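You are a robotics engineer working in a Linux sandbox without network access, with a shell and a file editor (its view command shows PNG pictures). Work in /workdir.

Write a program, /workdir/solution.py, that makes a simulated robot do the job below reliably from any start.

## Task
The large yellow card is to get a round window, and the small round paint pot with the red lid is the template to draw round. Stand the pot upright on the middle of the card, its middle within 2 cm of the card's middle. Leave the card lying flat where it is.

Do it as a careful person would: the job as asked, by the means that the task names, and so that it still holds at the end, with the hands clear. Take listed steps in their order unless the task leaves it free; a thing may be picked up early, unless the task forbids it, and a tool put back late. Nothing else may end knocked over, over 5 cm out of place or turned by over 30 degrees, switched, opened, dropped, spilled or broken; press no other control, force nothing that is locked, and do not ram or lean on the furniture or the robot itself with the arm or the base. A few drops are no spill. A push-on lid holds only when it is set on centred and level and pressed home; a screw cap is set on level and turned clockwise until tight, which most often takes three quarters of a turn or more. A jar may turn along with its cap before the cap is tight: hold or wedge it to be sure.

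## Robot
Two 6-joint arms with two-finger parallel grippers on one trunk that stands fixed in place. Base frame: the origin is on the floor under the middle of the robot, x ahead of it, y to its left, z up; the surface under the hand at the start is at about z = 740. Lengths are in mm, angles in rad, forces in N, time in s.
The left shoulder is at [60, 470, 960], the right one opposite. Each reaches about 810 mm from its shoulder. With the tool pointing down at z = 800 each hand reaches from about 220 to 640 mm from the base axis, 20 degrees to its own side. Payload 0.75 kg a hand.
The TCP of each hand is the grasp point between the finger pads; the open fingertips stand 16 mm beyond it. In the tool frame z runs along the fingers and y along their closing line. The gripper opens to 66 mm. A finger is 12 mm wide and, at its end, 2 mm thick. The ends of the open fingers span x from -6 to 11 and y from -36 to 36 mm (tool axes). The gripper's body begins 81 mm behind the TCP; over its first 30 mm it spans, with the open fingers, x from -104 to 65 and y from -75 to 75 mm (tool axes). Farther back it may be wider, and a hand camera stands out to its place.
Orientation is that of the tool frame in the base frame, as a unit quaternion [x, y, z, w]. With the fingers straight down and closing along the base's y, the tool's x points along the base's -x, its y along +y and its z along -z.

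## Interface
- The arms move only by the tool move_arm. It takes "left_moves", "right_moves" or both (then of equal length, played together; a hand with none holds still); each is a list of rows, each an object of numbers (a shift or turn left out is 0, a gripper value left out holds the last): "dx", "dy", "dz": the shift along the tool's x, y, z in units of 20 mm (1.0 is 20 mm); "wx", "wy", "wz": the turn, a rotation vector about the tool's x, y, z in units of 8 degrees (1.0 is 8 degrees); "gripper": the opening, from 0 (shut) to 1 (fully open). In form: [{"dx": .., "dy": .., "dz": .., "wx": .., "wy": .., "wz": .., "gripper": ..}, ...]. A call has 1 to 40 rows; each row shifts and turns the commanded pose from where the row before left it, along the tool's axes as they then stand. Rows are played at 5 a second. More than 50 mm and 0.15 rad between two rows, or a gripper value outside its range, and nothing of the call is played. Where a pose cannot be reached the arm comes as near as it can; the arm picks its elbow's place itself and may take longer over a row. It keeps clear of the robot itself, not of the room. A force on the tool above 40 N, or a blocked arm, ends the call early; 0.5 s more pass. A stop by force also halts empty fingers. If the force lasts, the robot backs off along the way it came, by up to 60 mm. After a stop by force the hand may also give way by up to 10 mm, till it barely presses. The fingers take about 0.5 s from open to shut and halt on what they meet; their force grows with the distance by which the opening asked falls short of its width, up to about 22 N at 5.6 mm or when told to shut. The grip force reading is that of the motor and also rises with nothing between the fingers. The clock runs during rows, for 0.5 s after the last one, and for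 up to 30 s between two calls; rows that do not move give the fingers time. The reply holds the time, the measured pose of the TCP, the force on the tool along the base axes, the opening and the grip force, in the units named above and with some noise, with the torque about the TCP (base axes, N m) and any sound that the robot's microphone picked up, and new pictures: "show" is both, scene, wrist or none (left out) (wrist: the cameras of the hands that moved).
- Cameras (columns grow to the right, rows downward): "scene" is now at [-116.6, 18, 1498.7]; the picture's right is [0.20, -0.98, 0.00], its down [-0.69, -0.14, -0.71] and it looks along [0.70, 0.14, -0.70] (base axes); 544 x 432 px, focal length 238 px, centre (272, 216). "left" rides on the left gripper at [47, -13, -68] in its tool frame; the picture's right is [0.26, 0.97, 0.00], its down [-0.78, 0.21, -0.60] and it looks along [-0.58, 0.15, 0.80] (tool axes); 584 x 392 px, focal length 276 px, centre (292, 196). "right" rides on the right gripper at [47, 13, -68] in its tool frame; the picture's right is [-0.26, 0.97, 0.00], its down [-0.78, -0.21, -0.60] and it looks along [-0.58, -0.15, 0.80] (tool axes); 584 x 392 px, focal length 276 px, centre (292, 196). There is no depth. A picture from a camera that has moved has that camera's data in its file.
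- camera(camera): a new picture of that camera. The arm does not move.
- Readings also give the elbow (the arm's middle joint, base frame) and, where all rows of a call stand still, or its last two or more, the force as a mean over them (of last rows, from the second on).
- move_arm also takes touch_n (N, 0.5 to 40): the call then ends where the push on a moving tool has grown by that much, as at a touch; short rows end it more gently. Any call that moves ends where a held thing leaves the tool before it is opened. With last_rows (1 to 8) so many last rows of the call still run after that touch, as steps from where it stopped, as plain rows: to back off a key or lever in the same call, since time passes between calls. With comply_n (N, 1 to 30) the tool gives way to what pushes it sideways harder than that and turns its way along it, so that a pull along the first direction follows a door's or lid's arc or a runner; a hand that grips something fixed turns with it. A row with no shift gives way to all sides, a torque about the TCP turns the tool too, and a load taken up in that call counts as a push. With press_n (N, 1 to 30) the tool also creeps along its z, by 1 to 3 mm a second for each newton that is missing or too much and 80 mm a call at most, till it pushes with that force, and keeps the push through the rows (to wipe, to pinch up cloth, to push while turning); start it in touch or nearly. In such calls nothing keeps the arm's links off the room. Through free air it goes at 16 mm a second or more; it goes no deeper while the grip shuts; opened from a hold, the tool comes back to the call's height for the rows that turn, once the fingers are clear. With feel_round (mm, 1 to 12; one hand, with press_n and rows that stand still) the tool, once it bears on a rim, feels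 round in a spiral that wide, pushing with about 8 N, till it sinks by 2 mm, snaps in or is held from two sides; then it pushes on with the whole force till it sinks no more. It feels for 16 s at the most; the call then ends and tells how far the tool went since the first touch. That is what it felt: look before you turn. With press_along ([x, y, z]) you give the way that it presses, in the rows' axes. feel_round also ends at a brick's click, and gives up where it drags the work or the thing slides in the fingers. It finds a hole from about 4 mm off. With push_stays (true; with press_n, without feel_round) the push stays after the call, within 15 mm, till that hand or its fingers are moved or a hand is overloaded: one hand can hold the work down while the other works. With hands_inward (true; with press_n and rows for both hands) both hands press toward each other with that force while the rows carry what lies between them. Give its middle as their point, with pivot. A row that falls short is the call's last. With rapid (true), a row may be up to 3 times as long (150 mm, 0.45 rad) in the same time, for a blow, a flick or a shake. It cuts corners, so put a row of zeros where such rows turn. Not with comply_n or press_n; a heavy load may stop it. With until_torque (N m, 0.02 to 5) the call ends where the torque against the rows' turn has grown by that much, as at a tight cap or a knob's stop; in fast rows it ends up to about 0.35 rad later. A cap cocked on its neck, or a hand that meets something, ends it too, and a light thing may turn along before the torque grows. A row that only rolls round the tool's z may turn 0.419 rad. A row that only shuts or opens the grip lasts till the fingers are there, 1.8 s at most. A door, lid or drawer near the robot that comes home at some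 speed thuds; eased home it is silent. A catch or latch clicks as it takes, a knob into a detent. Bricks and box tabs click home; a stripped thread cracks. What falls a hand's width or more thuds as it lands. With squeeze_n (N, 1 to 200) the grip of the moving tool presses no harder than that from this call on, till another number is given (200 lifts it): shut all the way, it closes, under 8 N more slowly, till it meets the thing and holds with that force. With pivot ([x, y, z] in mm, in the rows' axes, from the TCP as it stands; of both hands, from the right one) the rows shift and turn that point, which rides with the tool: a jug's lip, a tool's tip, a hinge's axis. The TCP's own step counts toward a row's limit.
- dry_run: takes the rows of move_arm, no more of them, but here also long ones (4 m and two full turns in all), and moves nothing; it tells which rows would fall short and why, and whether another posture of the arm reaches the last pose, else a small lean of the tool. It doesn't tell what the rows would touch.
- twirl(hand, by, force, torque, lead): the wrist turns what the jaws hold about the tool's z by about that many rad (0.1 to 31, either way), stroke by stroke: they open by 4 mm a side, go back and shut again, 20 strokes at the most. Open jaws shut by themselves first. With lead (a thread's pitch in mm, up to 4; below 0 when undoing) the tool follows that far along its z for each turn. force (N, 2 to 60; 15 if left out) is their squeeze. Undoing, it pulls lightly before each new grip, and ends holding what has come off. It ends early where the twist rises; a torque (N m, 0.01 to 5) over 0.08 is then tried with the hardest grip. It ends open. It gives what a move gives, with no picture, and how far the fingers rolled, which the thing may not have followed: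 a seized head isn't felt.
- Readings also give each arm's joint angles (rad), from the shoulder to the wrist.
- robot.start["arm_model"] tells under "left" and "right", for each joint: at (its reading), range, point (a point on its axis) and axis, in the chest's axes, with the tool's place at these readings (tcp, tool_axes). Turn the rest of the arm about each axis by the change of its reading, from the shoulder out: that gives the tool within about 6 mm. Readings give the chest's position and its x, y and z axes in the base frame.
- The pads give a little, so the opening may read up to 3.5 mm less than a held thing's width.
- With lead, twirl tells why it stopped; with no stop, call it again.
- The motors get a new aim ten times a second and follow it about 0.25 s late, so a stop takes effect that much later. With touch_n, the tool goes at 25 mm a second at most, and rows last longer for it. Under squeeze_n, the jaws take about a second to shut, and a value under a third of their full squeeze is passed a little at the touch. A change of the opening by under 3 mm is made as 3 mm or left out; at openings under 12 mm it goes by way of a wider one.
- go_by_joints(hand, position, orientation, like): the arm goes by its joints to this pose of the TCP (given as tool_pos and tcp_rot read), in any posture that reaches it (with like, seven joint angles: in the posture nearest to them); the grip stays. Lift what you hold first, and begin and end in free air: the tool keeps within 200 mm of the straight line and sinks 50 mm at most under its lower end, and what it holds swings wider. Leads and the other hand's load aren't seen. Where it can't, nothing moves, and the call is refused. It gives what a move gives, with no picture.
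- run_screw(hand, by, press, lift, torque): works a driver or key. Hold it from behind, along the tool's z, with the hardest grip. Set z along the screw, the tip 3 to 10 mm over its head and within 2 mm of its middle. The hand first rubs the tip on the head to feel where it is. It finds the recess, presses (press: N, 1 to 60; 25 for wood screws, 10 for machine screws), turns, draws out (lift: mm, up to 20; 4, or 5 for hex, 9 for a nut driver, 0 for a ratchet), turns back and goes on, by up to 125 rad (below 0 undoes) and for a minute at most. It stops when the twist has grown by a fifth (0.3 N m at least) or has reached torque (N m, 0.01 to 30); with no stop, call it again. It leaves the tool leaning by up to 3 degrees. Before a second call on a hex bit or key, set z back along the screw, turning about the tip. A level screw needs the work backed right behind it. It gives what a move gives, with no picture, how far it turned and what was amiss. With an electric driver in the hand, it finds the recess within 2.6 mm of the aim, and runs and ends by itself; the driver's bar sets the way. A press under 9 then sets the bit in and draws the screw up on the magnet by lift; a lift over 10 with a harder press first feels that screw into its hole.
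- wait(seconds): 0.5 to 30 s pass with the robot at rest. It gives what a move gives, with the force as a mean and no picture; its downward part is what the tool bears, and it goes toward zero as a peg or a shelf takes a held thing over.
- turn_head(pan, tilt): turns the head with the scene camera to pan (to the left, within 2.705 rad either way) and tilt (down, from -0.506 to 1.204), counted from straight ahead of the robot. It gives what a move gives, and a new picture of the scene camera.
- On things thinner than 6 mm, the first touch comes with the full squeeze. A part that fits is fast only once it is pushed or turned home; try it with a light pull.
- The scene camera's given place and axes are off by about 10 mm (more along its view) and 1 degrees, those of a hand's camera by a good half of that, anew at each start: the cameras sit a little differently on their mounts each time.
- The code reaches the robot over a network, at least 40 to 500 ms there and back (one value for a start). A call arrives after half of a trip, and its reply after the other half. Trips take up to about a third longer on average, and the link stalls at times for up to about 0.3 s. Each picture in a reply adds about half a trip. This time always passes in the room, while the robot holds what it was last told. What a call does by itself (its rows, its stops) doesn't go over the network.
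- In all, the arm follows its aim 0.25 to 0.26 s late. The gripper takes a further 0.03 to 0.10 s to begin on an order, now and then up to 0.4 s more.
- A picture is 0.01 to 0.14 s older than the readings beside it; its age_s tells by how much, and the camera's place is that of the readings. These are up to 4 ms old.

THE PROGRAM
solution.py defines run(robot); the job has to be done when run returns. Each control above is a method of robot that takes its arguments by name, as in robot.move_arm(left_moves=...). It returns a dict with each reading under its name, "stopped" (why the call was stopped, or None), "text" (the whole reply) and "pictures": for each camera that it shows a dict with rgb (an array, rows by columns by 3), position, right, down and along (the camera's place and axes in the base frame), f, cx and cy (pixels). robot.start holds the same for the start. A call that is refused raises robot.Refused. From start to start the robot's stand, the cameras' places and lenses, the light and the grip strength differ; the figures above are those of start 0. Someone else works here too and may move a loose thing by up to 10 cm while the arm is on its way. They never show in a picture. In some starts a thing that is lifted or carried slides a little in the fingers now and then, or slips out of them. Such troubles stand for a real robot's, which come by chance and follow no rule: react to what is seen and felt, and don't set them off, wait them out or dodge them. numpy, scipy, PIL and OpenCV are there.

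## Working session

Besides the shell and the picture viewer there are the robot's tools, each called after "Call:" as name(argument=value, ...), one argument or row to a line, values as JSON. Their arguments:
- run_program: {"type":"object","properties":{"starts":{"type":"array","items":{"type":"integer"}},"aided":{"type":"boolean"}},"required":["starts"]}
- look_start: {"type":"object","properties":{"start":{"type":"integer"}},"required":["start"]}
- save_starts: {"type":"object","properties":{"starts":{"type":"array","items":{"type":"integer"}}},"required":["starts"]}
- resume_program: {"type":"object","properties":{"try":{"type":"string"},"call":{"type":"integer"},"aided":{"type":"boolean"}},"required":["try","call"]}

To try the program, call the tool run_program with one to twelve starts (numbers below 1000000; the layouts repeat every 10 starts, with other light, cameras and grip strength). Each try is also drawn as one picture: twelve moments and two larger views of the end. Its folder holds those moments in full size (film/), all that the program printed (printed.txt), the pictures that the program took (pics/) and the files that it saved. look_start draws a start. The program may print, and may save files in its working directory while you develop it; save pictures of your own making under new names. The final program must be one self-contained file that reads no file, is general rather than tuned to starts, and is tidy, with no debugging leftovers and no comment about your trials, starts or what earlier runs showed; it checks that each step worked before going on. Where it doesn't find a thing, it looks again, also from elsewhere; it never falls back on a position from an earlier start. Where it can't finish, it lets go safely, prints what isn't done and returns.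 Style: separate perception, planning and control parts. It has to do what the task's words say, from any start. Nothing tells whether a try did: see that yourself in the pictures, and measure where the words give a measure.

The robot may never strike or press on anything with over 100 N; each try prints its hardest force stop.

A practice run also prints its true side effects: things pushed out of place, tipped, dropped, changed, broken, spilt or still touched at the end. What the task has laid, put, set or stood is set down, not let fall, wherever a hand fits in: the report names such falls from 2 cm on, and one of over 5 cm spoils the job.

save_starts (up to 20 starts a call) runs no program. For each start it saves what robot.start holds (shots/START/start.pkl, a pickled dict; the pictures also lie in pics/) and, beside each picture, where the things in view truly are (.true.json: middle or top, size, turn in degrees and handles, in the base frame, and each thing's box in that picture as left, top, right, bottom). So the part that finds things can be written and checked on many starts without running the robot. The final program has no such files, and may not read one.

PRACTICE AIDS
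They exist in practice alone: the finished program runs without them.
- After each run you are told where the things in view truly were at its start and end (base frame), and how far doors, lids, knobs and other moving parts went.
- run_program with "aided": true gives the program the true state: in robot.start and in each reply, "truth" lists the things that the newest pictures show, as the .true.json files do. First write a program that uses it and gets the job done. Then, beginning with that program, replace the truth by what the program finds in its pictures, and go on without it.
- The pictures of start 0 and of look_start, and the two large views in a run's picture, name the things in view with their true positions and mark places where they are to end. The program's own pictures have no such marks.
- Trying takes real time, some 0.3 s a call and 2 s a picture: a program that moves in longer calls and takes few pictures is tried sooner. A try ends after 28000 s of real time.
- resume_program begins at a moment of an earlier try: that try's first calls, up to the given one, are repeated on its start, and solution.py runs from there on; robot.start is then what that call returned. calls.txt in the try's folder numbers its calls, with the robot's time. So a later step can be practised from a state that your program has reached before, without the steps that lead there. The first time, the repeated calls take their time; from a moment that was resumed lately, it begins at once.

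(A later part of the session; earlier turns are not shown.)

View /workdir/runs/012_start4/film.png

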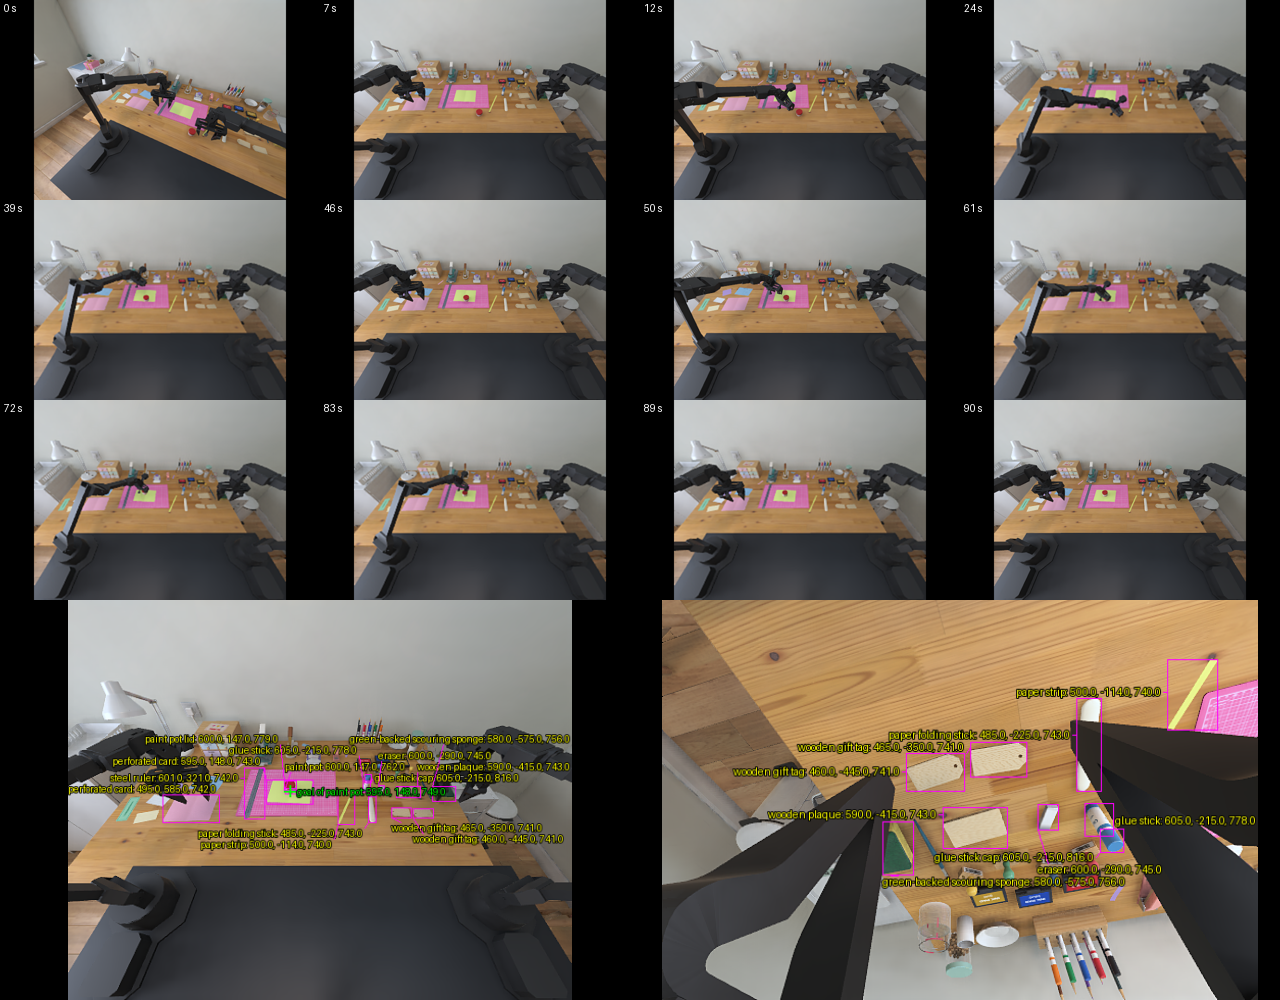

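Call:
run_program(
  starts=[40013,51724,62835,73946,84057,95168,106279,217380,328491,439502,540618,651729],
)

```text
start 40013: the program ran to its end; ended at 71 s after 42 calls; force stops 0; side effects: none; picture: runs/013_start40013/film.png
truly, at the start (base frame, mm): paint pot middle [430.0, 10.0, 760.0], turned -90.0 degrees; perforated card middle [643.0, 146.0, 744.0], its own corners [[572.0, 249.0, 742.0], [564.0, 49.0, 742.0], [714.0, 43.0, 742.0], [722.0, 243.0, 742.0]], 100% lying open; paint pot lid middle [430.0, 10.0, 776.0], turned -90.0 degrees; paper strip middle [550.0, -114.0, 740.0], its own corners [[452.0, -78.0, 740.0], [645.0, -160.0, 740.0], [649.0, -151.0, 740.0], [456.0, -69.0, 740.0]], 100% lying open; paper folding stick middle [535.0, -225.0, 743.0], turned -4.0 degrees; cutting mat middle [650.0, 150.0, 741.0], turned -90.0 degrees; steel ruler middle [651.0, 321.0, 742.0], turned 179.0 degrees; glue stick cap middle [655.0, -215.0, 816.0], turned -90.0 degrees; wooden gift tag middle [515.0, -350.0, 741.0], turned -96.0 degrees; glue stick middle [655.0, -215.0, 778.0], turned -90.0 degrees
truly, at the end (base frame, mm): paint pot middle [647.0, 143.0, 762.0], turned -78.0 degrees; perforated card middle [643.0, 146.0, 743.0], its own corners [[572.0, 249.0, 742.0], [564.0, 50.0, 742.0], [714.0, 44.0, 742.0], [721.0, 243.0, 742.0]], 100% lying open; wooden gift tag middle [515.0, -350.0, 741.0], turned -96.0 degrees; wooden gift tag middle [510.0, -445.0, 741.0], turned -85.0 degrees; paper folding stick middle [535.0, -225.0, 743.0], turned -4.0 degrees; perforated card middle [545.0, 585.0, 742.0], its own corners [[467.0, 682.0, 740.0], [474.0, 482.0, 740.0], [624.0, 488.0, 740.0], [617.0, 687.0, 740.0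]], 100% lying open; glue stick cap middle [655.0, -215.0, 816.0], turned -90.0 degrees
truly, parts that move: corner rounder button slides from 0 (shut) to 8 (open) mm: -0 at the start, -0 to -0 on the way, -0 at the end; punch drawer slides from 0 (shut) to 92 (open) mm: 0 at the start, 0 to 0 on the way, 0 at the end; embosser lever turns from 0 (shut) to 28 (open) degrees: -0 at the start, -0 to -0 on the way, -0 at the end; embosser upper die slides from 0 (shut) to 4 (open) mm: -0 at the start, -0 to -0 on the way, -0 at the end; circle punch ram slides from 0 (shut) to 4 (open) mm: -0 at the start, -0 to -0 on the way, -0 at the end; circle punch lever turns from 0 (shut) to 24 (open) degrees: -0 at the start, -0 to -0 on the way, -0 at the end
Done: the pot stands upright on the card, 5 mm from its middle.

start 51724: the program ran to its end; ended at 68 s after 43 calls; force stops 0; side effects: none; picture: runs/013_start51724/film.png
truly, at the start (base frame, mm): paint pot middle [380.0, 10.0, 760.0], turned -90.0 degrees; perforated card middle [593.0, 146.0, 744.0], its own corners [[522.0, 249.0, 742.0], [514.0, 50.0, 742.0], [664.0, 44.0, 742.0], [672.0, 243.0, 742.0]], 100% lying open; paint pot lid middle [380.0, 10.0, 776.0], turned -90.0 degrees; steel ruler middle [601.0, 321.0, 742.0], turned 179.0 degrees; cutting mat middle [600.0, 150.0, 741.0], turned -90.0 degrees; paper strip middle [500.0, -114.0, 740.0], its own corners [[402.0, -78.0, 740.0], [595.0, -160.0, 740.0], [599.0, -151.0, 740.0], [406.0, -69.0, 740.0]], 100% lying open; paper folding stick middle [485.0, -225.0, 743.0], turned -4.0 degrees; perforated card middle [495.0, 585.0, 742.0], its own corners [[417.0, 682.0, 740.0], [424.0, 483.0, 740.0], [573.0, 488.0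, 740.0], [566.0, 687.0, 740.0]], 100% lying open; glue stick cap middle [605.0, -215.0, 816.0], turned -90.0 degrees
truly, at the end (base frame, mm): paint pot middle [597.0, 144.0, 762.0], turned -69.0 degrees; perforated card middle [592.0, 147.0, 743.0], its own corners [[522.0, 250.0, 742.0], [512.0, 50.0, 742.0], [662.0, 43.0, 742.0], [672.0, 243.0, 742.0]], 100% lying open; wooden gift tag middle [465.0, -350.0, 741.0], turned -96.0 degrees; wooden gift tag middle [460.0, -445.0, 741.0], turned -85.0 degrees; paper folding stick middle [485.0, -225.0, 743.0], turned -4.0 degrees; glue stick cap middle [605.0, -215.0, 816.0], turned -90.0 degrees; wooden plaque middle [590.0, -415.0, 743.0], turned -86.0 degrees; perforated card middle [495.0, 585.0, 742.0], its own corners [[417.0, 682.0, 740.0], [424.0, 483.0, 740.0], [573.0, 488.0, 740.0], [566.0, 687.0, 740.0]], 100% lying open; steel ruler middle [601.0, 321.0, 742.0], turned 179.0 degrees; eraser middle [600.0, -290.0, 745.0], turned -22.0 degrees; glue stick middle [605.0, -215.0, 778.0], turned -90.0 degrees; paper strip middle [500.0, -114.0, 740.0], its own corners [[402.0, -78.0, 740.0], [595.0, -160.0, 740.0], [599.0, -151.0, 740.0], [406.0, -69.0, 740.0]], 100% lying open; green-backed scouring sponge middle [580.0, -575.0, 756.0]; paint pot lid middle [597.0, 144.0, 779.0], turned -69.0 degrees
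truly, parts that move: corner rounder button slides from 0 (shut) to 8 (open) mm: -0 at the start, -0 to -0 on the way, -0 at the end; embosser upper die slides from 0 (shut) to 4 (open) mm: -0 at the start, -0 to -0 on the way, -0 at the end; embosser lever turns from 0 (shut) to 28 (open) degrees: -0 at the start, -0 to -0 on the way, -0 at the end; circle punch lever turns from 0 (shut) to 24 (open) degrees: -0 at the start, -0 to -0 on the way, -0 at the end; punch drawer slides from 0 (shut) to 92 (open) mm: 0 at the start, 0 to 0 on the way, 0 at the end
Done: the pot stands upright on the card, 5 mm from its middle.

start 62835: the program ran to its end; ended at 57 s after 40 calls; force stops 0; side effects: none; picture: runs/013_start62835/film.png
truly, at the start (base frame, mm): paint pot middle [380.0, -40.0, 760.0], turned -90.0 degrees; perforated card middle [593.0, 96.0, 744.0], its own corners [[522.0, 199.0, 742.0], [514.0, 0.0, 742.0], [664.0, -6.0, 742.0], [672.0, 193.0, 742.0]], 100% lying open; paint pot lid middle [380.0, -40.0, 776.0], turned -90.0 degrees; paper strip middle [500.0, -164.0, 740.0], its own corners [[402.0, -128.0, 740.0], [595.0, -210.0, 740.0], [599.0, -201.0, 740.0], [406.0, -119.0, 740.0]], 100% lying open; paper folding stick middle [485.0, -275.0, 743.0], turned -4.0 degrees; glue stick cap middle [605.0, -265.0, 816.0], turned -90.0 degrees; glue stick middle [605.0, -265.0, 778.0], turned -90.0 degrees; cutting mat middle [600.0, 100.0, 741.0], turned -90.0 degrees; wooden gift tag middle [465.0, -400.0, 741.0], turned -96.0 degrees; eraser middle [600.0, -340.0, 745.0], turned -22.0 degrees; thanks stamp middle [705.0, -278.0, 768.0], turned -71.0 degrees; steel ruler middle [601.0, 271.0, 742.0], turned 179.0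 degrees
truly, at the end (base frame, mm): paint pot middle [597.0, 95.0, 762.0], turned -68.0 degrees; perforated card middle [593.0, 98.0, 743.0], its own corners [[522.0, 201.0, 742.0], [514.0, 1.0, 742.0], [664.0, -5.0, 742.0], [672.0, 195.0, 742.0]], 100% lying open; wooden gift tag middle [465.0, -400.0, 741.0], turned -96.0 degrees; paper folding stick middle [485.0, -275.0, 743.0], turned -4.0 degrees; wooden gift tag middle [460.0, -495.0, 741.0], turned -85.0 degrees; perforated card middle [495.0, 535.0, 742.0], its own corners [[417.0, 632.0, 740.0], [424.0, 433.0, 740.0], [573.0, 438.0, 740.0], [566.0, 637.0, 740.0]], 100% lying open; glue stick cap middle [605.0, -265.0, 816.0], turned -90.0 degrees; paper strip middle [500.0, -164.0, 740.0], its own corners [[402.0, -128.0, 740.0], [595.0, -210.0, 740.0], [599.0, -201.0, 740.0], [406.0, -119.0, 740.0]], 100% lying open; glue stick middle [605.0, -265.0, 778.0], turned -90.0 degrees; eraser middle [600.0, -340.0, 745.0], turned -22.0 degrees; wooden plaque middle [590.0, -465.0, 743.0], turned -86.0 degrees; steel ruler middle [601.0, 271.0, 742.0], turned 179.0 degrees
truly, parts that move: corner rounder button slides from 0 (shut) to 8 (open) mm: -0 at the start, -0 to -0 on the way, -0 at the end; embosser upper die slides from 0 (shut) to 4 (open) mm: -0 at the start, -0 to -0 on the way, -0 at the end; punch drawer slides from 0 (shut) to 92 (open) mm: 0 at the start, 0 to 0 on the way, 0 at the end; embosser lever turns from 0 (shut) to 28 (open) degrees: -0 at the start, -0 to -0 on the way, -0 at the end; circle punch ram slides from 0 (shut) to 4 (open) mm: -0 at the start, -0 to -0 on the way, -0 at the end
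Done: the pot stands upright on the card, 4 mm from its middle.

start 73946: the program ran to its end; ended at 79 s after 45 calls; force stops 0; side effects: none; picture: runs/013_start73946/film.png
truly, at the start (base frame, mm): paint pot middle [430.0, 10.0, 760.0], turned -90.0 degrees; perforated card middle [643.0, 146.0, 744.0], its own corners [[572.0, 249.0, 742.0], [564.0, 50.0, 742.0], [714.0, 44.0, 742.0], [722.0, 243.0, 742.0]], 100% lying open; paint pot lid middle [430.0, 10.0, 776.0], turned -90.0 degrees; paper strip middle [550.0, -114.0, 740.0], its own corners [[452.0, -78.0, 740.0], [645.0, -160.0, 740.0], [649.0, -151.0, 740.0], [456.0, -69.0, 740.0]], 100% lying open; cutting mat middle [650.0, 150.0, 741.0], turned -90.0 degrees; paper folding stick middle [535.0, -225.0, 743.0], turned -4.0 degrees; steel ruler middle [651.0, 321.0, 742.0], turned 179.0 degrees
truly, at the end (base frame, mm): paint pot middle [646.0, 143.0, 762.0], turned -85.0 degrees; perforated card middle [643.0, 146.0, 743.0], its own corners [[572.0, 249.0, 742.0], [564.0, 49.0, 742.0], [714.0, 43.0, 742.0], [722.0, 243.0, 742.0]], 100% lying open; wooden gift tag middle [515.0, -350.0, 741.0], turned -96.0 degrees; wooden gift tag middle [510.0, -445.0, 741.0], turned -85.0 degrees; paper folding stick middle [535.0, -225.0, 743.0], turned -4.0 degrees; perforated card middle [545.0, 585.0, 742.0], its own corners [[467.0, 682.0, 740.0], [474.0, 483.0, 740.0], [623.0, 488.0, 740.0], [616.0, 687.0, 740.0]], 100% lying open; glue stick cap middle [655.0, -215.0, 816.0], turned -90.0 degrees; wooden plaque middle [640.0, -415.0, 743.0], turned -86.0 degrees
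truly, parts that move: corner rounder button slides from 0 (shut) to 8 (open) mm: -0 at the start, -0 to -0 on the way, -0 at the end; embosser upper die slides from 0 (shut) to 4 (open) mm: -0 at the start, -0 to -0 on the way, -0 at the end; punch drawer slides from 0 (shut) to 92 (open) mm: 0 at the start, 0 to 0 on the way, 0 at the end; embosser lever turns from 0 (shut) to 28 (open) degrees: -0 at the start, -0 to -0 on the way, -0 at the end; circle punch ram slides from 0 (shut) to 4 (open) mm: -0 at the start, -0 to -0 on the way, -0 at the end
Done: the pot stands upright on the card, 4 mm from its middle.

start 84057: the program ran to its end; ended at 58 s after 42 calls; force stops 0; side effects: none; picture: runs/013_start84057/film.png
truly, at the start (base frame, mm): paint pot middle [380.0, 10.0, 760.0], turned -90.0 degrees; perforated card middle [593.0, 146.0, 744.0], its own corners [[522.0, 249.0, 742.0], [514.0, 49.0, 742.0], [664.0, 43.0, 742.0], [672.0, 243.0, 742.0]], 100% lying open; paint pot lid middle [380.0, 10.0, 776.0], turned -90.0 degrees; paper strip middle [500.0, -114.0, 740.0], its own corners [[402.0, -78.0, 740.0], [595.0, -160.0, 740.0], [599.0, -151.0, 740.0], [406.0, -69.0, 740.0]], 100% lying open; paper folding stick middle [485.0, -225.0, 743.0], turned -4.0 degrees; glue stick cap middle [605.0, -215.0, 816.0], turned -90.0 degrees; glue stick middle [605.0, -215.0, 778.0], turned -90.0 degrees; wooden gift tag middle [465.0, -350.0, 741.0], turned -96.0 degrees; eraser middle [600.0, -290.0, 745.0], turned -22.0 degrees; steel ruler middle [601.0, 321.0, 742.0], turned 179.0 degrees; thanks stamp middle [705.0, -228.0, 768.0], turned -71.0 degrees; cutting mat middle [600.0, 150.0, 741.0], turned -90.0 degrees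; perforated card middle [495.0, 585.0, 742.0], its own corners [[417.0, 682.0, 740.0], [424.0, 482.0, 740.0], [574.0, 488.0, 740.0], [567.0, 687.0, 740.0]], 100% lying open; wooden gift tag middle [460.0, -445.0, 741.0], turned -85.0 degrees; wooden plaque middle [590.0, -415.0, 743.0], turned -86.0 degrees; for you stamp middle [728.0, -297.0, 768.0], turned -114.0 degrees
truly, at the end (base frame, mm): paint pot middle [593.0, 142.0, 762.0], turned -65.0 degrees; perforated card middle [593.0, 146.0, 743.0], its own corners [[523.0, 249.0, 742.0], [514.0, 49.0, 742.0], [664.0, 43.0, 742.0], [672.0, 242.0, 742.0]], 100% lying open; wooden gift tag middle [465.0, -350.0, 741.0], turned -96.0 degrees; wooden gift tag middle [460.0, -445.0, 741.0], turned -85.0 degrees; paper folding stick middle [485.0, -225.0, 743.0], turned -4.0 degrees; glue stick cap middle [605.0, -215.0, 816.0], turned -90.0 degrees; perforated card middle [495.0, 585.0, 742.0], its own corners [[417.0, 682.0, 740.0], [424.0, 482.0, 740.0], [574.0, 488.0, 740.0], [567.0, 687.0, 740.0]], 100% lying open; wooden plaque middle [590.0, -415.0, 743.0], turned -86.0 degrees; steel ruler middle [601.0, 321.0, 742.0], turned 179.0 degrees; eraser middle [600.0, -290.0, 745.0], turned -22.0 degrees; glue stick middle [605.0, -215.0, 778.0], turned -90.0 degrees; paper strip middle [500.0, -114.0, 740.0], its own corners [[402.0, -78.0, 740.0], [595.0, -160.0, 740.0], [599.0, -151.0, 740.0], [406.0, -69.0, 740.0]], 100% lying open; green-backed scouring sponge middle [580.0, -575.0, 756.0]; paint pot lid middle [593.0, 142.0, 779.0], turned -65.0 degrees
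truly, parts that move: corner rounder button slides from 0 (shut) to 8 (open) mm: -0 at the start, -0 to -0 on the way, -0 at the end; embosser lever turns from 0 (shut) to 28 (open) degrees: -0 at the start, -0 to -0 on the way, -0 at the end; punch drawer slides from 0 (shut) to 92 (open) mm: 0 at the start, 0 to 0 on the way, 0 at the end; circle punch ram slides from 0 (shut) to 4 (open) mm: -0 at the start, -0 to -0 on the way, -0 at the end; circle punch lever turns from 0 (shut) to 24 (open) degrees: -0 at the start, -0 to -0 on the way, -0 at the end; embosser upper die slides from 0 (shut) to 4 (open) mm: -0 at the start, -0 to -0 on the way, -0 at the end
Done: the pot stands upright on the card, 4 mm from its middle.

start 95168: the program ran to its end; ended at 66 s after 42 calls; force stops 0; side effects: none; picture: runs/013_start95168/film.png
truly, at the start (base frame, mm): paint pot middle [380.0, -40.0, 760.0], turned -90.0 degrees; perforated card middle [593.0, 96.0, 744.0], its own corners [[522.0, 199.0, 742.0], [514.0, -1.0, 742.0], [664.0, -7.0, 742.0], [672.0, 193.0, 742.0]], 100% lying open; paint pot lid middle [380.0, -40.0, 776.0], turned -90.0 degrees; paper strip middle [500.0, -164.0, 740.0], its own corners [[402.0, -128.0, 740.0], [595.0, -210.0, 740.0], [599.0, -201.0, 740.0], [406.0, -119.0, 740.0]], 100% lying open; paper folding stick middle [485.0, -275.0, 743.0], turned -4.0 degrees; glue stick cap middle [605.0, -265.0, 816.0], turned -90.0 degrees; glue stick middle [605.0, -265.0, 778.0], turned -90.0 degrees; cutting mat middle [600.0, 100.0, 741.0], turned -90.0 degrees; wooden gift tag middle [465.0, -400.0, 741.0], turned -96.0 degrees; steel ruler middle [601.0, 271.0, 742.0], turned 179.0 degrees; eraser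 middle [600.0, -340.0, 745.0], turned -22.0 degrees; thanks stamp middle [705.0, -278.0, 768.0], turned -71.0 degrees; wooden gift tag middle [460.0, -495.0, 741.0], turned -85.0 degrees; wooden plaque middle [590.0, -465.0, 743.0], turned -86.0 degrees; for you stamp middle [728.0, -347.0, 768.0], turned -114.0 degrees
truly, at the end (base frame, mm): paint pot middle [598.0, 95.0, 762.0], turned -68.0 degrees; perforated card middle [593.0, 96.0, 743.0], its own corners [[522.0, 199.0, 742.0], [514.0, -1.0, 742.0], [664.0, -7.0, 742.0], [672.0, 193.0, 742.0]], 100% lying open; wooden gift tag middle [465.0, -400.0, 741.0], turned -96.0 degrees; wooden gift tag middle [460.0, -495.0, 741.0], turned -85.0 degrees; paper folding stick middle [485.0, -275.0, 743.0], turned -4.0 degrees; glue stick cap middle [605.0, -265.0, 816.0], turned -90.0 degrees; perforated card middle [495.0, 535.0, 742.0], its own corners [[417.0, 632.0, 740.0], [424.0, 432.0, 740.0], [574.0, 438.0, 740.0], [567.0, 637.0, 740.0]], 100% lying open; paper strip middle [500.0, -164.0, 740.0], its own corners [[402.0, -128.0, 740.0], [595.0, -210.0, 740.0], [599.0, -201.0, 740.0], [406.0, -119.0, 740.0]], 100% lying open; glue stick middle [605.0, -265.0, 778.0], turned -90.0 degrees; eraser middle [600.0, -340.0, 745.0], turned -22.0 degrees; wooden plaque middle [590.0, -465.0, 743.0], turned -86.0 degrees; steel ruler middle [601.0, 271.0, 742.0], turned 179.0 degrees
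truly, parts that move: corner rounder button slides from 0 (shut) to 8 (open) mm: -0 at the start, -0 to -0 on the way, -0 at the end; punch drawer slides from 0 (shut) to 92 (open) mm: 0 at the start, 0 to 0 on the way, 0 at the end; embosser lever turns from 0 (shut) to 28 (open) degrees: -0 at the start, -0 to -0 on the way, -0 at the end; embosser upper die slides from 0 (shut) to 4 (open) mm: -0 at the start, -0 to -0 on the way, -0 at the end; circle punch ram slides from 0 (shut) to 4 (open) mm: -0 at the start, -0 to -0 on the way, -0 at the end
Done: the pot stands upright on the card, 3 mm from its middle.

start 106279: the program ran to its end; ended at 66 s after 44 calls; force stops 0; side effects: none; picture: runs/013_start106279/film.png
truly, at the start (base frame, mm): paint pot middle [430.0, 10.0, 760.0], turned -90.0 degrees; perforated card middle [643.0, 146.0, 744.0], its own corners [[572.0, 249.0, 742.0], [564.0, 49.0, 742.0], [714.0, 43.0, 742.0], [722.0, 243.0, 742.0]], 100% lying open; paint pot lid middle [430.0, 10.0, 776.0], turned -90.0 degrees; paper folding stick middle [535.0, -225.0, 743.0], turned -4.0 degrees; paper strip middle [550.0, -114.0, 740.0], its own corners [[452.0, -78.0, 740.0], [645.0, -160.0, 740.0], [649.0, -151.0, 740.0], [456.0, -69.0, 740.0]], 100% lying open; steel ruler middle [651.0, 321.0, 742.0], turned 179.0 degrees; glue stick cap middle [655.0, -215.0, 816.0], turned -90.0 degrees; cutting mat middle [650.0, 150.0, 741.0], turned -90.0 degrees; wooden gift tag middle [515.0, -350.0, 741.0], turned -96.0 degrees; glue stick middle [655.0, -215.0, 778.0], turned -90.0 degrees; perforated card middle [545.0, 585.0, 742.0], its own corners [[467.0, 682.0, 740.0], [474.0, 482.0, 740.0], [624.0, 488.0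, 740.0], [617.0, 687.0, 740.0]], 100% lying open
truly, at the end (base frame, mm): paint pot middle [646.0, 144.0, 762.0], turned -81.0 degrees; perforated card middle [643.0, 146.0, 743.0], its own corners [[572.0, 249.0, 742.0], [564.0, 49.0, 742.0], [714.0, 43.0, 742.0], [722.0, 243.0, 742.0]], 100% lying open; wooden gift tag middle [515.0, -350.0, 741.0], turned -96.0 degrees; wooden gift tag middle [510.0, -445.0, 741.0], turned -85.0 degrees; paper folding stick middle [535.0, -225.0, 743.0], turned -4.0 degrees; perforated card middle [545.0, 585.0, 742.0], its own corners [[467.0, 682.0, 740.0], [474.0, 482.0, 740.0], [624.0, 488.0, 740.0], [617.0, 687.0, 740.0]], 100% lying open; glue stick cap middle [655.0, -215.0, 816.0], turned -90.0 degrees; wooden plaque middle [640.0, -415.0, 743.0], turned -86.0 degrees
truly, parts that move: corner rounder button slides from 0 (shut) to 8 (open) mm: -0 at the start, -0 to -0 on the way, -0 at the end; embosser upper die slides from 0 (shut) to 4 (open) mm: -0 at the start, -0 to -0 on the way, -0 at the end; punch drawer slides from 0 (shut) to 92 (open) mm: 0 at the start, 0 to 0 on the way, 0 at the end; embosser lever turns from 0 (shut) to 28 (open) degrees: -0 at the start, -0 to -0 on the way, -0 at the end; circle punch ram slides from 0 (shut) to 4 (open) mm: -0 at the start, -0 to -0 on the way, -0 at the end; circle punch lever turns from 0 (shut) to 24 (open) degrees: -0 at the start, -0 to -0 on the way, -0 at the end
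Done: the pot stands upright on the card, 3 mm from its middle.

start 217380: the program ran to its end; ended at 60 s after 45 calls; force stops 0; side effects: none; picture: runs/013_start217380/film.png
truly, at the start (base frame, mm): paint pot middle [430.0, 10.0, 760.0], turned -90.0 degrees; perforated card middle [643.0, 146.0, 744.0], its own corners [[572.0, 249.0, 742.0], [564.0, 49.0, 742.0], [714.0, 43.0, 742.0], [722.0, 243.0, 742.0]], 100% lying open; paint pot lid middle [430.0, 10.0, 776.0], turned -90.0 degrees; paper strip middle [550.0, -114.0, 740.0], its own corners [[452.0, -78.0, 740.0], [645.0, -160.0, 740.0], [649.0, -151.0, 740.0], [456.0, -69.0, 740.0]], 100% lying open; paper folding stick middle [535.0, -225.0, 743.0], turned -4.0 degrees; cutting mat middle [650.0, 150.0, 741.0], turned -90.0 degrees; steel ruler middle [651.0, 321.0, 742.0], turned 179.0 degrees; wooden gift tag middle [515.0, -350.0, 741.0], turned -96.0 degrees; glue stick cap middle [655.0, -215.0, 816.0], turned -90.0 degrees; glue stick middle [655.0, -215.0, 778.0], turned -90.0 degrees
truly, at the end (base frame, mm): paint pot middle [644.0, 146.0, 762.0], turned -81.0 degrees; perforated card middle [644.0, 145.0, 743.0], its own corners [[573.0, 248.0, 742.0], [565.0, 48.0, 742.0], [715.0, 42.0, 742.0], [723.0, 242.0, 742.0]], 100% lying open; wooden gift tag middle [515.0, -350.0, 741.0], turned -96.0 degrees; wooden gift tag middle [510.0, -445.0, 741.0], turned -85.0 degrees; paper folding stick middle [535.0, -225.0, 743.0], turned -4.0 degrees; perforated card middle [545.0, 585.0, 742.0], its own corners [[467.0, 682.0, 740.0], [474.0, 482.0, 740.0], [624.0, 488.0, 740.0], [617.0, 687.0, 740.0]], 100% lying open; glue stick cap middle [655.0, -215.0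, 816.0], turned -90.0 degrees; wooden plaque middle [640.0, -415.0, 743.0], turned -86.0 degrees
truly, parts that move: corner rounder button slides from 0 (shut) to 8 (open) mm: -0 at the start, -0 to -0 on the way, -0 at the end; embosser upper die slides from 0 (shut) to 4 (open) mm: -0 at the start, -0 to -0 on the way, -0 at the end; punch drawer slides from 0 (shut) to 92 (open) mm: 0 at the start, 0 to 0 on the way, 0 at the end; embosser lever turns from 0 (shut) to 28 (open) degrees: -0 at the start, -0 to -0 on the way, -0 at the end; circle punch lever turns from 0 (shut) to 24 (open) degrees: -0 at the start, -0 to -0 on the way, -0 at the end
Done: the pot stands upright on the card, 3 mm from its middle.

start 328491: the program ran to its end; ended at 55 s after 41 calls; force stops 0; side effects: none; picture: runs/013_start328491/film.png
truly, at the start (base frame, mm): paint pot middle [380.0, 10.0, 760.0], turned -90.0 degrees; perforated card middle [593.0, 146.0, 744.0], its own corners [[522.0, 249.0, 742.0], [514.0, 50.0, 742.0], [664.0, 44.0, 742.0], [672.0, 243.0, 742.0]], 100% lying open; paint pot lid middle [380.0, 10.0, 776.0], turned -90.0 degrees; steel ruler middle [601.0, 321.0, 742.0], turned 179.0 degrees; cutting mat middle [600.0, 150.0, 741.0], turned -90.0 degrees; paper strip middle [500.0, -114.0, 740.0], its own corners [[402.0, -78.0, 740.0], [595.0, -160.0, 740.0], [599.0, -151.0, 740.0], [406.0, -69.0, 740.0]], 100% lying open; paper folding stick middle [485.0, -225.0, 743.0], turned -4.0 degrees; perforated card middle [495.0, 585.0, 742.0], its own corners [[417.0, 682.0, 740.0], [424.0, 483.0, 740.0], [573.0, 488.0, 740.0], [566.0, 687.0, 740.0]], 100% lying open; glue stick cap middle [605.0, -215.0, 816.0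], turned -90.0 degrees; glue stick middle [605.0, -215.0, 778.0], turned -90.0 degrees; wooden gift tag middle [465.0, -350.0, 741.0], turned -96.0 degrees; postcard middle [655.0, 570.0, 740.0], its own corners [[617.0, 651.0, 740.0], [594.0, 505.0, 742.0], [693.0, 489.0, 740.0], [716.0, 635.0, 740.0]], 100% lying open; paper scrap middle [795.0, 435.0, 741.0], its own corners [[760.0, 449.0, 740.0], [823.0, 409.0, 742.0], [830.0, 421.0, 742.0], [767.0, 461.0, 740.0]], 100% lying open; eraser middle [600.0, -290.0, 745.0], turned -22.0 degrees; punch drawer middle [839.0, 320.0, 748.0], slid to 0.0 (shut 0.0, open 92.0)
truly, at the end (base frame, mm): paint pot middle [598.0, 144.0, 762.0], turned -66.0 degrees; perforated card middle [593.0, 146.0, 743.0], its own corners [[522.0, 249.0, 742.0], [514.0, 49.0, 742.0], [664.0, 43.0, 742.0], [672.0, 243.0, 742.0]], 100% lying open; wooden gift tag middle [465.0, -350.0, 741.0], turned -96.0 degrees; wooden gift tag middle [460.0, -445.0, 741.0], turned -85.0 degrees; paper folding stick middle [485.0, -225.0, 743.0], turned -4.0 degrees; glue stick cap middle [605.0, -215.0, 816.0], turned -90.0 degrees; perforated card middle [495.0, 585.0, 742.0], its own corners [[417.0, 682.0, 740.0], [424.0, 483.0, 740.0], [573.0, 488.0, 740.0], [566.0, 687.0, 740.0]], 100% lying open; wooden plaque middle [590.0, -415.0, 743.0], turned -86.0 degrees; steel ruler middle [601.0, 321.0, 742.0], turned 179.0 degrees; eraser middle [600.0, -290.0, 745.0], turned -22.0 degrees; glue stick middle [605.0, -215.0, 778.0], turned -90.0 degrees; paper strip middle [500.0, -114.0, 740.0], its own corners [[402.0, -78.0, 740.0], [595.0, -160.0, 740.0], [599.0, -151.0, 740.0], [406.0, -69.0, 740.0]], 100% lying open; paint pot lid middle [598.0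, 144.0, 779.0], turned -66.0 degrees; green-backed scouring sponge middle [580.0, -575.0, 756.0]
truly, parts that move: punch drawer slides from 0 (shut) to 92 (open) mm: 0 at the start, 0 to 0 on the way, 0 at the end; corner rounder button slides from 0 (shut) to 8 (open) mm: -0 at the start, -0 to -0 on the way, -0 at the end; embosser lever turns from 0 (shut) to 28 (open) degrees: -0 at the start, -0 to -0 on the way, -0 at the end; circle punch ram slides from 0 (shut) to 4 (open) mm: -0 at the start, -0 to -0 on the way, -0 at the end; embosser upper die slides from 0 (shut) to 4 (open) mm: -0 at the start, -0 to -0 on the way, -0 at the end
Done: the pot stands upright on the card, 5 mm from its middle.

start 439502: the program ran to its end; ended at 68 s after 42 calls; force stops 0; side effects: none; picture: runs/013_start439502/film.png
truly, at the start (base frame, mm): paint pot middle [380.0, -40.0, 760.0], turned -90.0 degrees; perforated card middle [593.0, 96.0, 744.0], its own corners [[522.0, 199.0, 742.0], [514.0, 0.0, 742.0], [664.0, -6.0, 742.0], [672.0, 193.0, 742.0]], 100% lying open; paint pot lid middle [380.0, -40.0, 776.0], turned -90.0 degrees; paper strip middle [500.0, -164.0, 740.0], its own corners [[402.0, -128.0, 740.0], [595.0, -210.0, 740.0], [599.0, -201.0, 740.0], [406.0, -119.0, 740.0]], 100% lying open; paper folding stick middle [485.0, -275.0, 743.0], turned -4.0 degrees; steel ruler middle [601.0, 271.0, 742.0], turned 179.0 degrees; cutting mat middle [600.0, 100.0, 741.0], turned -90.0 degrees; glue stick cap middle [605.0, -265.0, 816.0], turned -90.0 degrees; glue stick middle [605.0, -265.0, 778.0], turned -90.0 degrees; wooden gift tag middle [465.0, -400.0, 741.0], turned -96.0 degrees; eraser middle [600.0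, -340.0, 745.0], turned -22.0 degrees
truly, at the end (base frame, mm): paint pot middle [596.0, 92.0, 762.0], turned -69.0 degrees; perforated card middle [593.0, 96.0, 743.0], its own corners [[522.0, 199.0, 742.0], [514.0, -1.0, 742.0], [664.0, -7.0, 742.0], [672.0, 193.0, 742.0]], 100% lying open; wooden gift tag middle [465.0, -400.0, 741.0], turned -96.0 degrees; wooden gift tag middle [460.0, -495.0, 741.0], turned -85.0 degrees; paper folding stick middle [485.0, -275.0, 743.0], turned -4.0 degrees; perforated card middle [495.0, 535.0, 742.0], its own corners [[417.0, 632.0, 740.0], [424.0, 433.0, 740.0], [573.0, 438.0, 740.0], [566.0, 637.0, 740.0]], 100% lying open; glue stick cap middle [605.0, -265.0, 816.0], turned -90.0 degrees; paper strip middle [500.0, -164.0, 740.0], its own corners [[402.0, -128.0, 740.0], [595.0, -210.0, 740.0], [599.0, -201.0, 740.0], [406.0, -119.0, 740.0]], 100% lying open; glue stick middle [605.0, -265.0, 778.0], turned -90.0 degrees; eraser middle [600.0, -340.0, 745.0], turned -22.0 degrees; wooden plaque middle [590.0, -465.0, 743.0], turned -86.0 degrees; steel ruler middle [601.0, 271.0, 742.0], turned 179.0 degrees
truly, parts that move: corner rounder button slides from 0 (shut) to 8 (open) mm: -0 at the start, -0 to -0 on the way, -0 at the end; punch drawer slides from 0 (shut) to 92 (open) mm: 0 at the start, 0 to 0 on the way, 0 at the end; embosser lever turns from 0 (shut) to 28 (open) degrees: -0 at the start, -0 to -0 on the way, -0 at the end; circle punch ram slides from 0 (shut) to 4 (open) mm: -0 at the start, -0 to -0 on the way, -0 at the end; embosser upper die slides from 0 (shut) to 4 (open) mm: -0 at the start, -0 to -0 on the way, -0 at the end
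Done: the pot stands upright on the card, 5 mm from its middle.

start 540618: the program ran to its end; ended at 65 s after 42 calls; force stops 0; side effects: none; picture: runs/013_start540618/film.png
truly, at the start (base frame, mm): paint pot middle [380.0, -40.0, 760.0], turned -90.0 degrees; perforated card middle [593.0, 96.0, 744.0], its own corners [[522.0, 199.0, 742.0], [514.0, -1.0, 742.0], [664.0, -7.0, 742.0], [672.0, 193.0, 742.0]], 100% lying open; paint pot lid middle [380.0, -40.0, 776.0], turned -90.0 degrees; paper strip middle [500.0, -164.0, 740.0], its own corners [[402.0, -128.0, 740.0], [595.0, -210.0, 740.0], [599.0, -201.0, 740.0], [406.0, -119.0, 740.0]], 100% lying open; paper folding stick middle [485.0, -275.0, 743.0], turned -4.0 degrees; glue stick cap middle [605.0, -265.0, 816.0], turned -90.0 degrees; glue stick middle [605.0, -265.0, 778.0], turned -90.0 degrees; wooden gift tag middle [465.0, -400.0, 741.0], turned -96.0 degrees; cutting mat middle [600.0, 100.0, 741.0], turned -90.0 degrees; steel ruler middle [601.0, 271.0, 742.0], turned 179.0 degrees; eraser middle [600.0, -340.0, 745.0], turned -22.0 degrees; thanks stamp middle [705.0, -278.0, 768.0], turned -71.0 degrees; wooden gift tag middle [460.0, -495.0, 741.0], turned -85.0 degrees; wooden plaque middle [590.0, -465.0, 743.0], turned -86.0 degrees
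truly, at the end (base frame, mm): paint pot middle [596.0, 100.0, 762.0], turned -68.0 degrees; perforated card middle [593.0, 96.0, 743.0], its own corners [[522.0, 199.0, 742.0], [514.0, -1.0, 742.0], [664.0, -7.0, 742.0], [672.0, 193.0, 742.0]], 100% lying open; wooden gift tag middle [465.0, -400.0, 741.0], turned -96.0 degrees; wooden gift tag middle [460.0, -495.0, 741.0], turned -85.0 degrees; paper folding stick middle [485.0, -275.0, 743.0], turned -4.0 degrees; glue stick cap middle [605.0, -265.0, 816.0], turned -90.0 degrees; perforated card middle [495.0, 535.0, 742.0], its own corners [[417.0, 632.0, 740.0], [424.0, 432.0, 740.0], [574.0, 438.0, 740.0], [567.0, 637.0, 740.0]], 100% lying open; paper strip middle [500.0, -164.0, 740.0], its own corners [[402.0, -128.0, 740.0], [595.0, -210.0, 740.0], [599.0, -201.0, 740.0], [406.0, -119.0, 740.0]], 100% lying open; glue stick middle [605.0, -265.0, 778.0], turned -90.0 degrees; eraser middle [600.0, -340.0, 745.0], turned -22.0 degrees; wooden plaque middle [590.0, -465.0, 743.0], turned -86.0 degrees; steel ruler middle [601.0, 271.0, 742.0], turned 179.0 degrees
truly, parts that move: corner rounder button slides from 0 (shut) to 8 (open) mm: -0 at the start, -0 to -0 on the way, -0 at the end; embosser upper die slides from 0 (shut) to 4 (open) mm: -0 at the start, -0 to -0 on the way, -0 at the end; punch drawer slides from 0 (shut) to 92 (open) mm: 0 at the start, 0 to 0 on the way, 0 at the end; embosser lever turns from 0 (shut) to 28 (open) degrees: -0 at the start, -0 to -0 on the way, -0 at the end; circle punch ram slides from 0 (shut) to 4 (open) mm: -0 at the start, -0 to -0 on the way, -0 at the end
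Done: the pot stands upright on the card, 4 mm from its middle.

start 651729: the program ran to its end; ended at 59 s after 41 calls; force stops 0; side effects: none; picture: runs/013_start651729/film.png
truly, at the start (base frame, mm): paint pot middle [430.0, 10.0, 760.0], turned -90.0 degrees; perforated card middle [643.0, 146.0, 744.0], its own corners [[572.0, 249.0, 742.0], [564.0, 50.0, 742.0], [714.0, 44.0, 742.0], [722.0, 243.0, 742.0]], 100% lying open; steel ruler middle [651.0, 321.0, 742.0], turned 179.0 degrees; paint pot lid middle [430.0, 10.0, 776.0], turned -90.0 degrees; cutting mat middle [650.0, 150.0, 741.0], turned -90.0 degrees; perforated card middle [545.0, 585.0, 742.0], its own corners [[467.0, 682.0, 740.0], [474.0, 483.0, 740.0], [623.0, 488.0, 740.0], [616.0, 687.0, 740.0]], 100% lying open; paper strip middle [550.0, -114.0, 740.0], its own corners [[452.0, -78.0, 740.0], [645.0, -160.0, 740.0], [649.0, -151.0, 740.0], [456.0, -69.0, 740.0]], 100% lying open; paper folding stick middle [535.0, -225.0, 743.0], turned -4.0 degrees; glue stick cap middle [655.0, -215.0, 816.0], turned -90.0 degrees; postcard middle [705.0, 570.0, 740.0], its own corners [[667.0, 651.0, 740.0], [644.0, 505.0, 742.0], [743.0, 489.0, 740.0], [766.0, 635.0, 740.0]], 100% lying open; wooden gift tag middle [515.0, -350.0, 741.0], turned -96.0 degrees; glue stick middle [655.0, -215.0, 778.0], turned -90.0 degrees; paper scrap middle [845.0, 435.0, 741.0], its own corners [[810.0, 449.0, 740.0], [873.0, 409.0, 742.0], [880.0, 421.0, 742.0], [817.0, 461.0, 740.0]], 100% lying open
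truly, at the end (base frame, mm): paint pot middle [645.0, 147.0, 762.0], turned -86.0 degrees; perforated card middle [643.0, 146.0, 743.0], its own corners [[572.0, 249.0, 742.0], [564.0, 49.0, 742.0], [714.0, 43.0, 742.0], [722.0, 243.0, 742.0]], 100% lying open; wooden gift tag middle [515.0, -350.0, 741.0], turned -96.0 degrees; wooden gift tag middle [510.0, -445.0, 741.0], turned -85.0 degrees; paper folding stick middle [535.0, -225.0, 743.0], turned -4.0 degrees; perforated card middle [545.0, 585.0, 742.0], its own corners [[467.0, 682.0, 740.0], [474.0, 483.0, 740.0], [623.0, 488.0, 740.0], [616.0, 687.0, 740.0]], 100% lying open; glue stick cap middle [655.0, -215.0, 816.0], turned -90.0 degrees; wooden plaque middle [640.0, -415.0, 743.0], turned -86.0 degrees
truly, parts that move: corner rounder button slides from 0 (shut) to 8 (open) mm: -0 at the start, -0 to -0 on the way, -0 at the end; stapler arm turns from 0 (shut) to 10 (open) degrees: -0 at the start, -0 to -0 on the way, -0 at the end; punch drawer slides from 0 (shut) to 92 (open) mm: 0 at the start, 0 to 0 on the way, 0 at the end; circle punch ram slides from 0 (shut) to 4 (open) mm: -0 at the start, -0 to -0 on the way, -0 at the end; embosser lever turns from 0 (shut) to 28 (open) degrees: -0 at the start, -0 to -0 on the way, -0 at the end; circle punch lever turns from 0 (shut) to 24 (open) degrees: -0 at the start, -0 to -0 on the way, -0 at the end; embosser upper die slides from 0 (shut) to 4 (open) mm: -0 at the start, -0 to -0 on the way, -0 at the end
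Done: the pot stands upright on the card, 0 mm from its middle.
```

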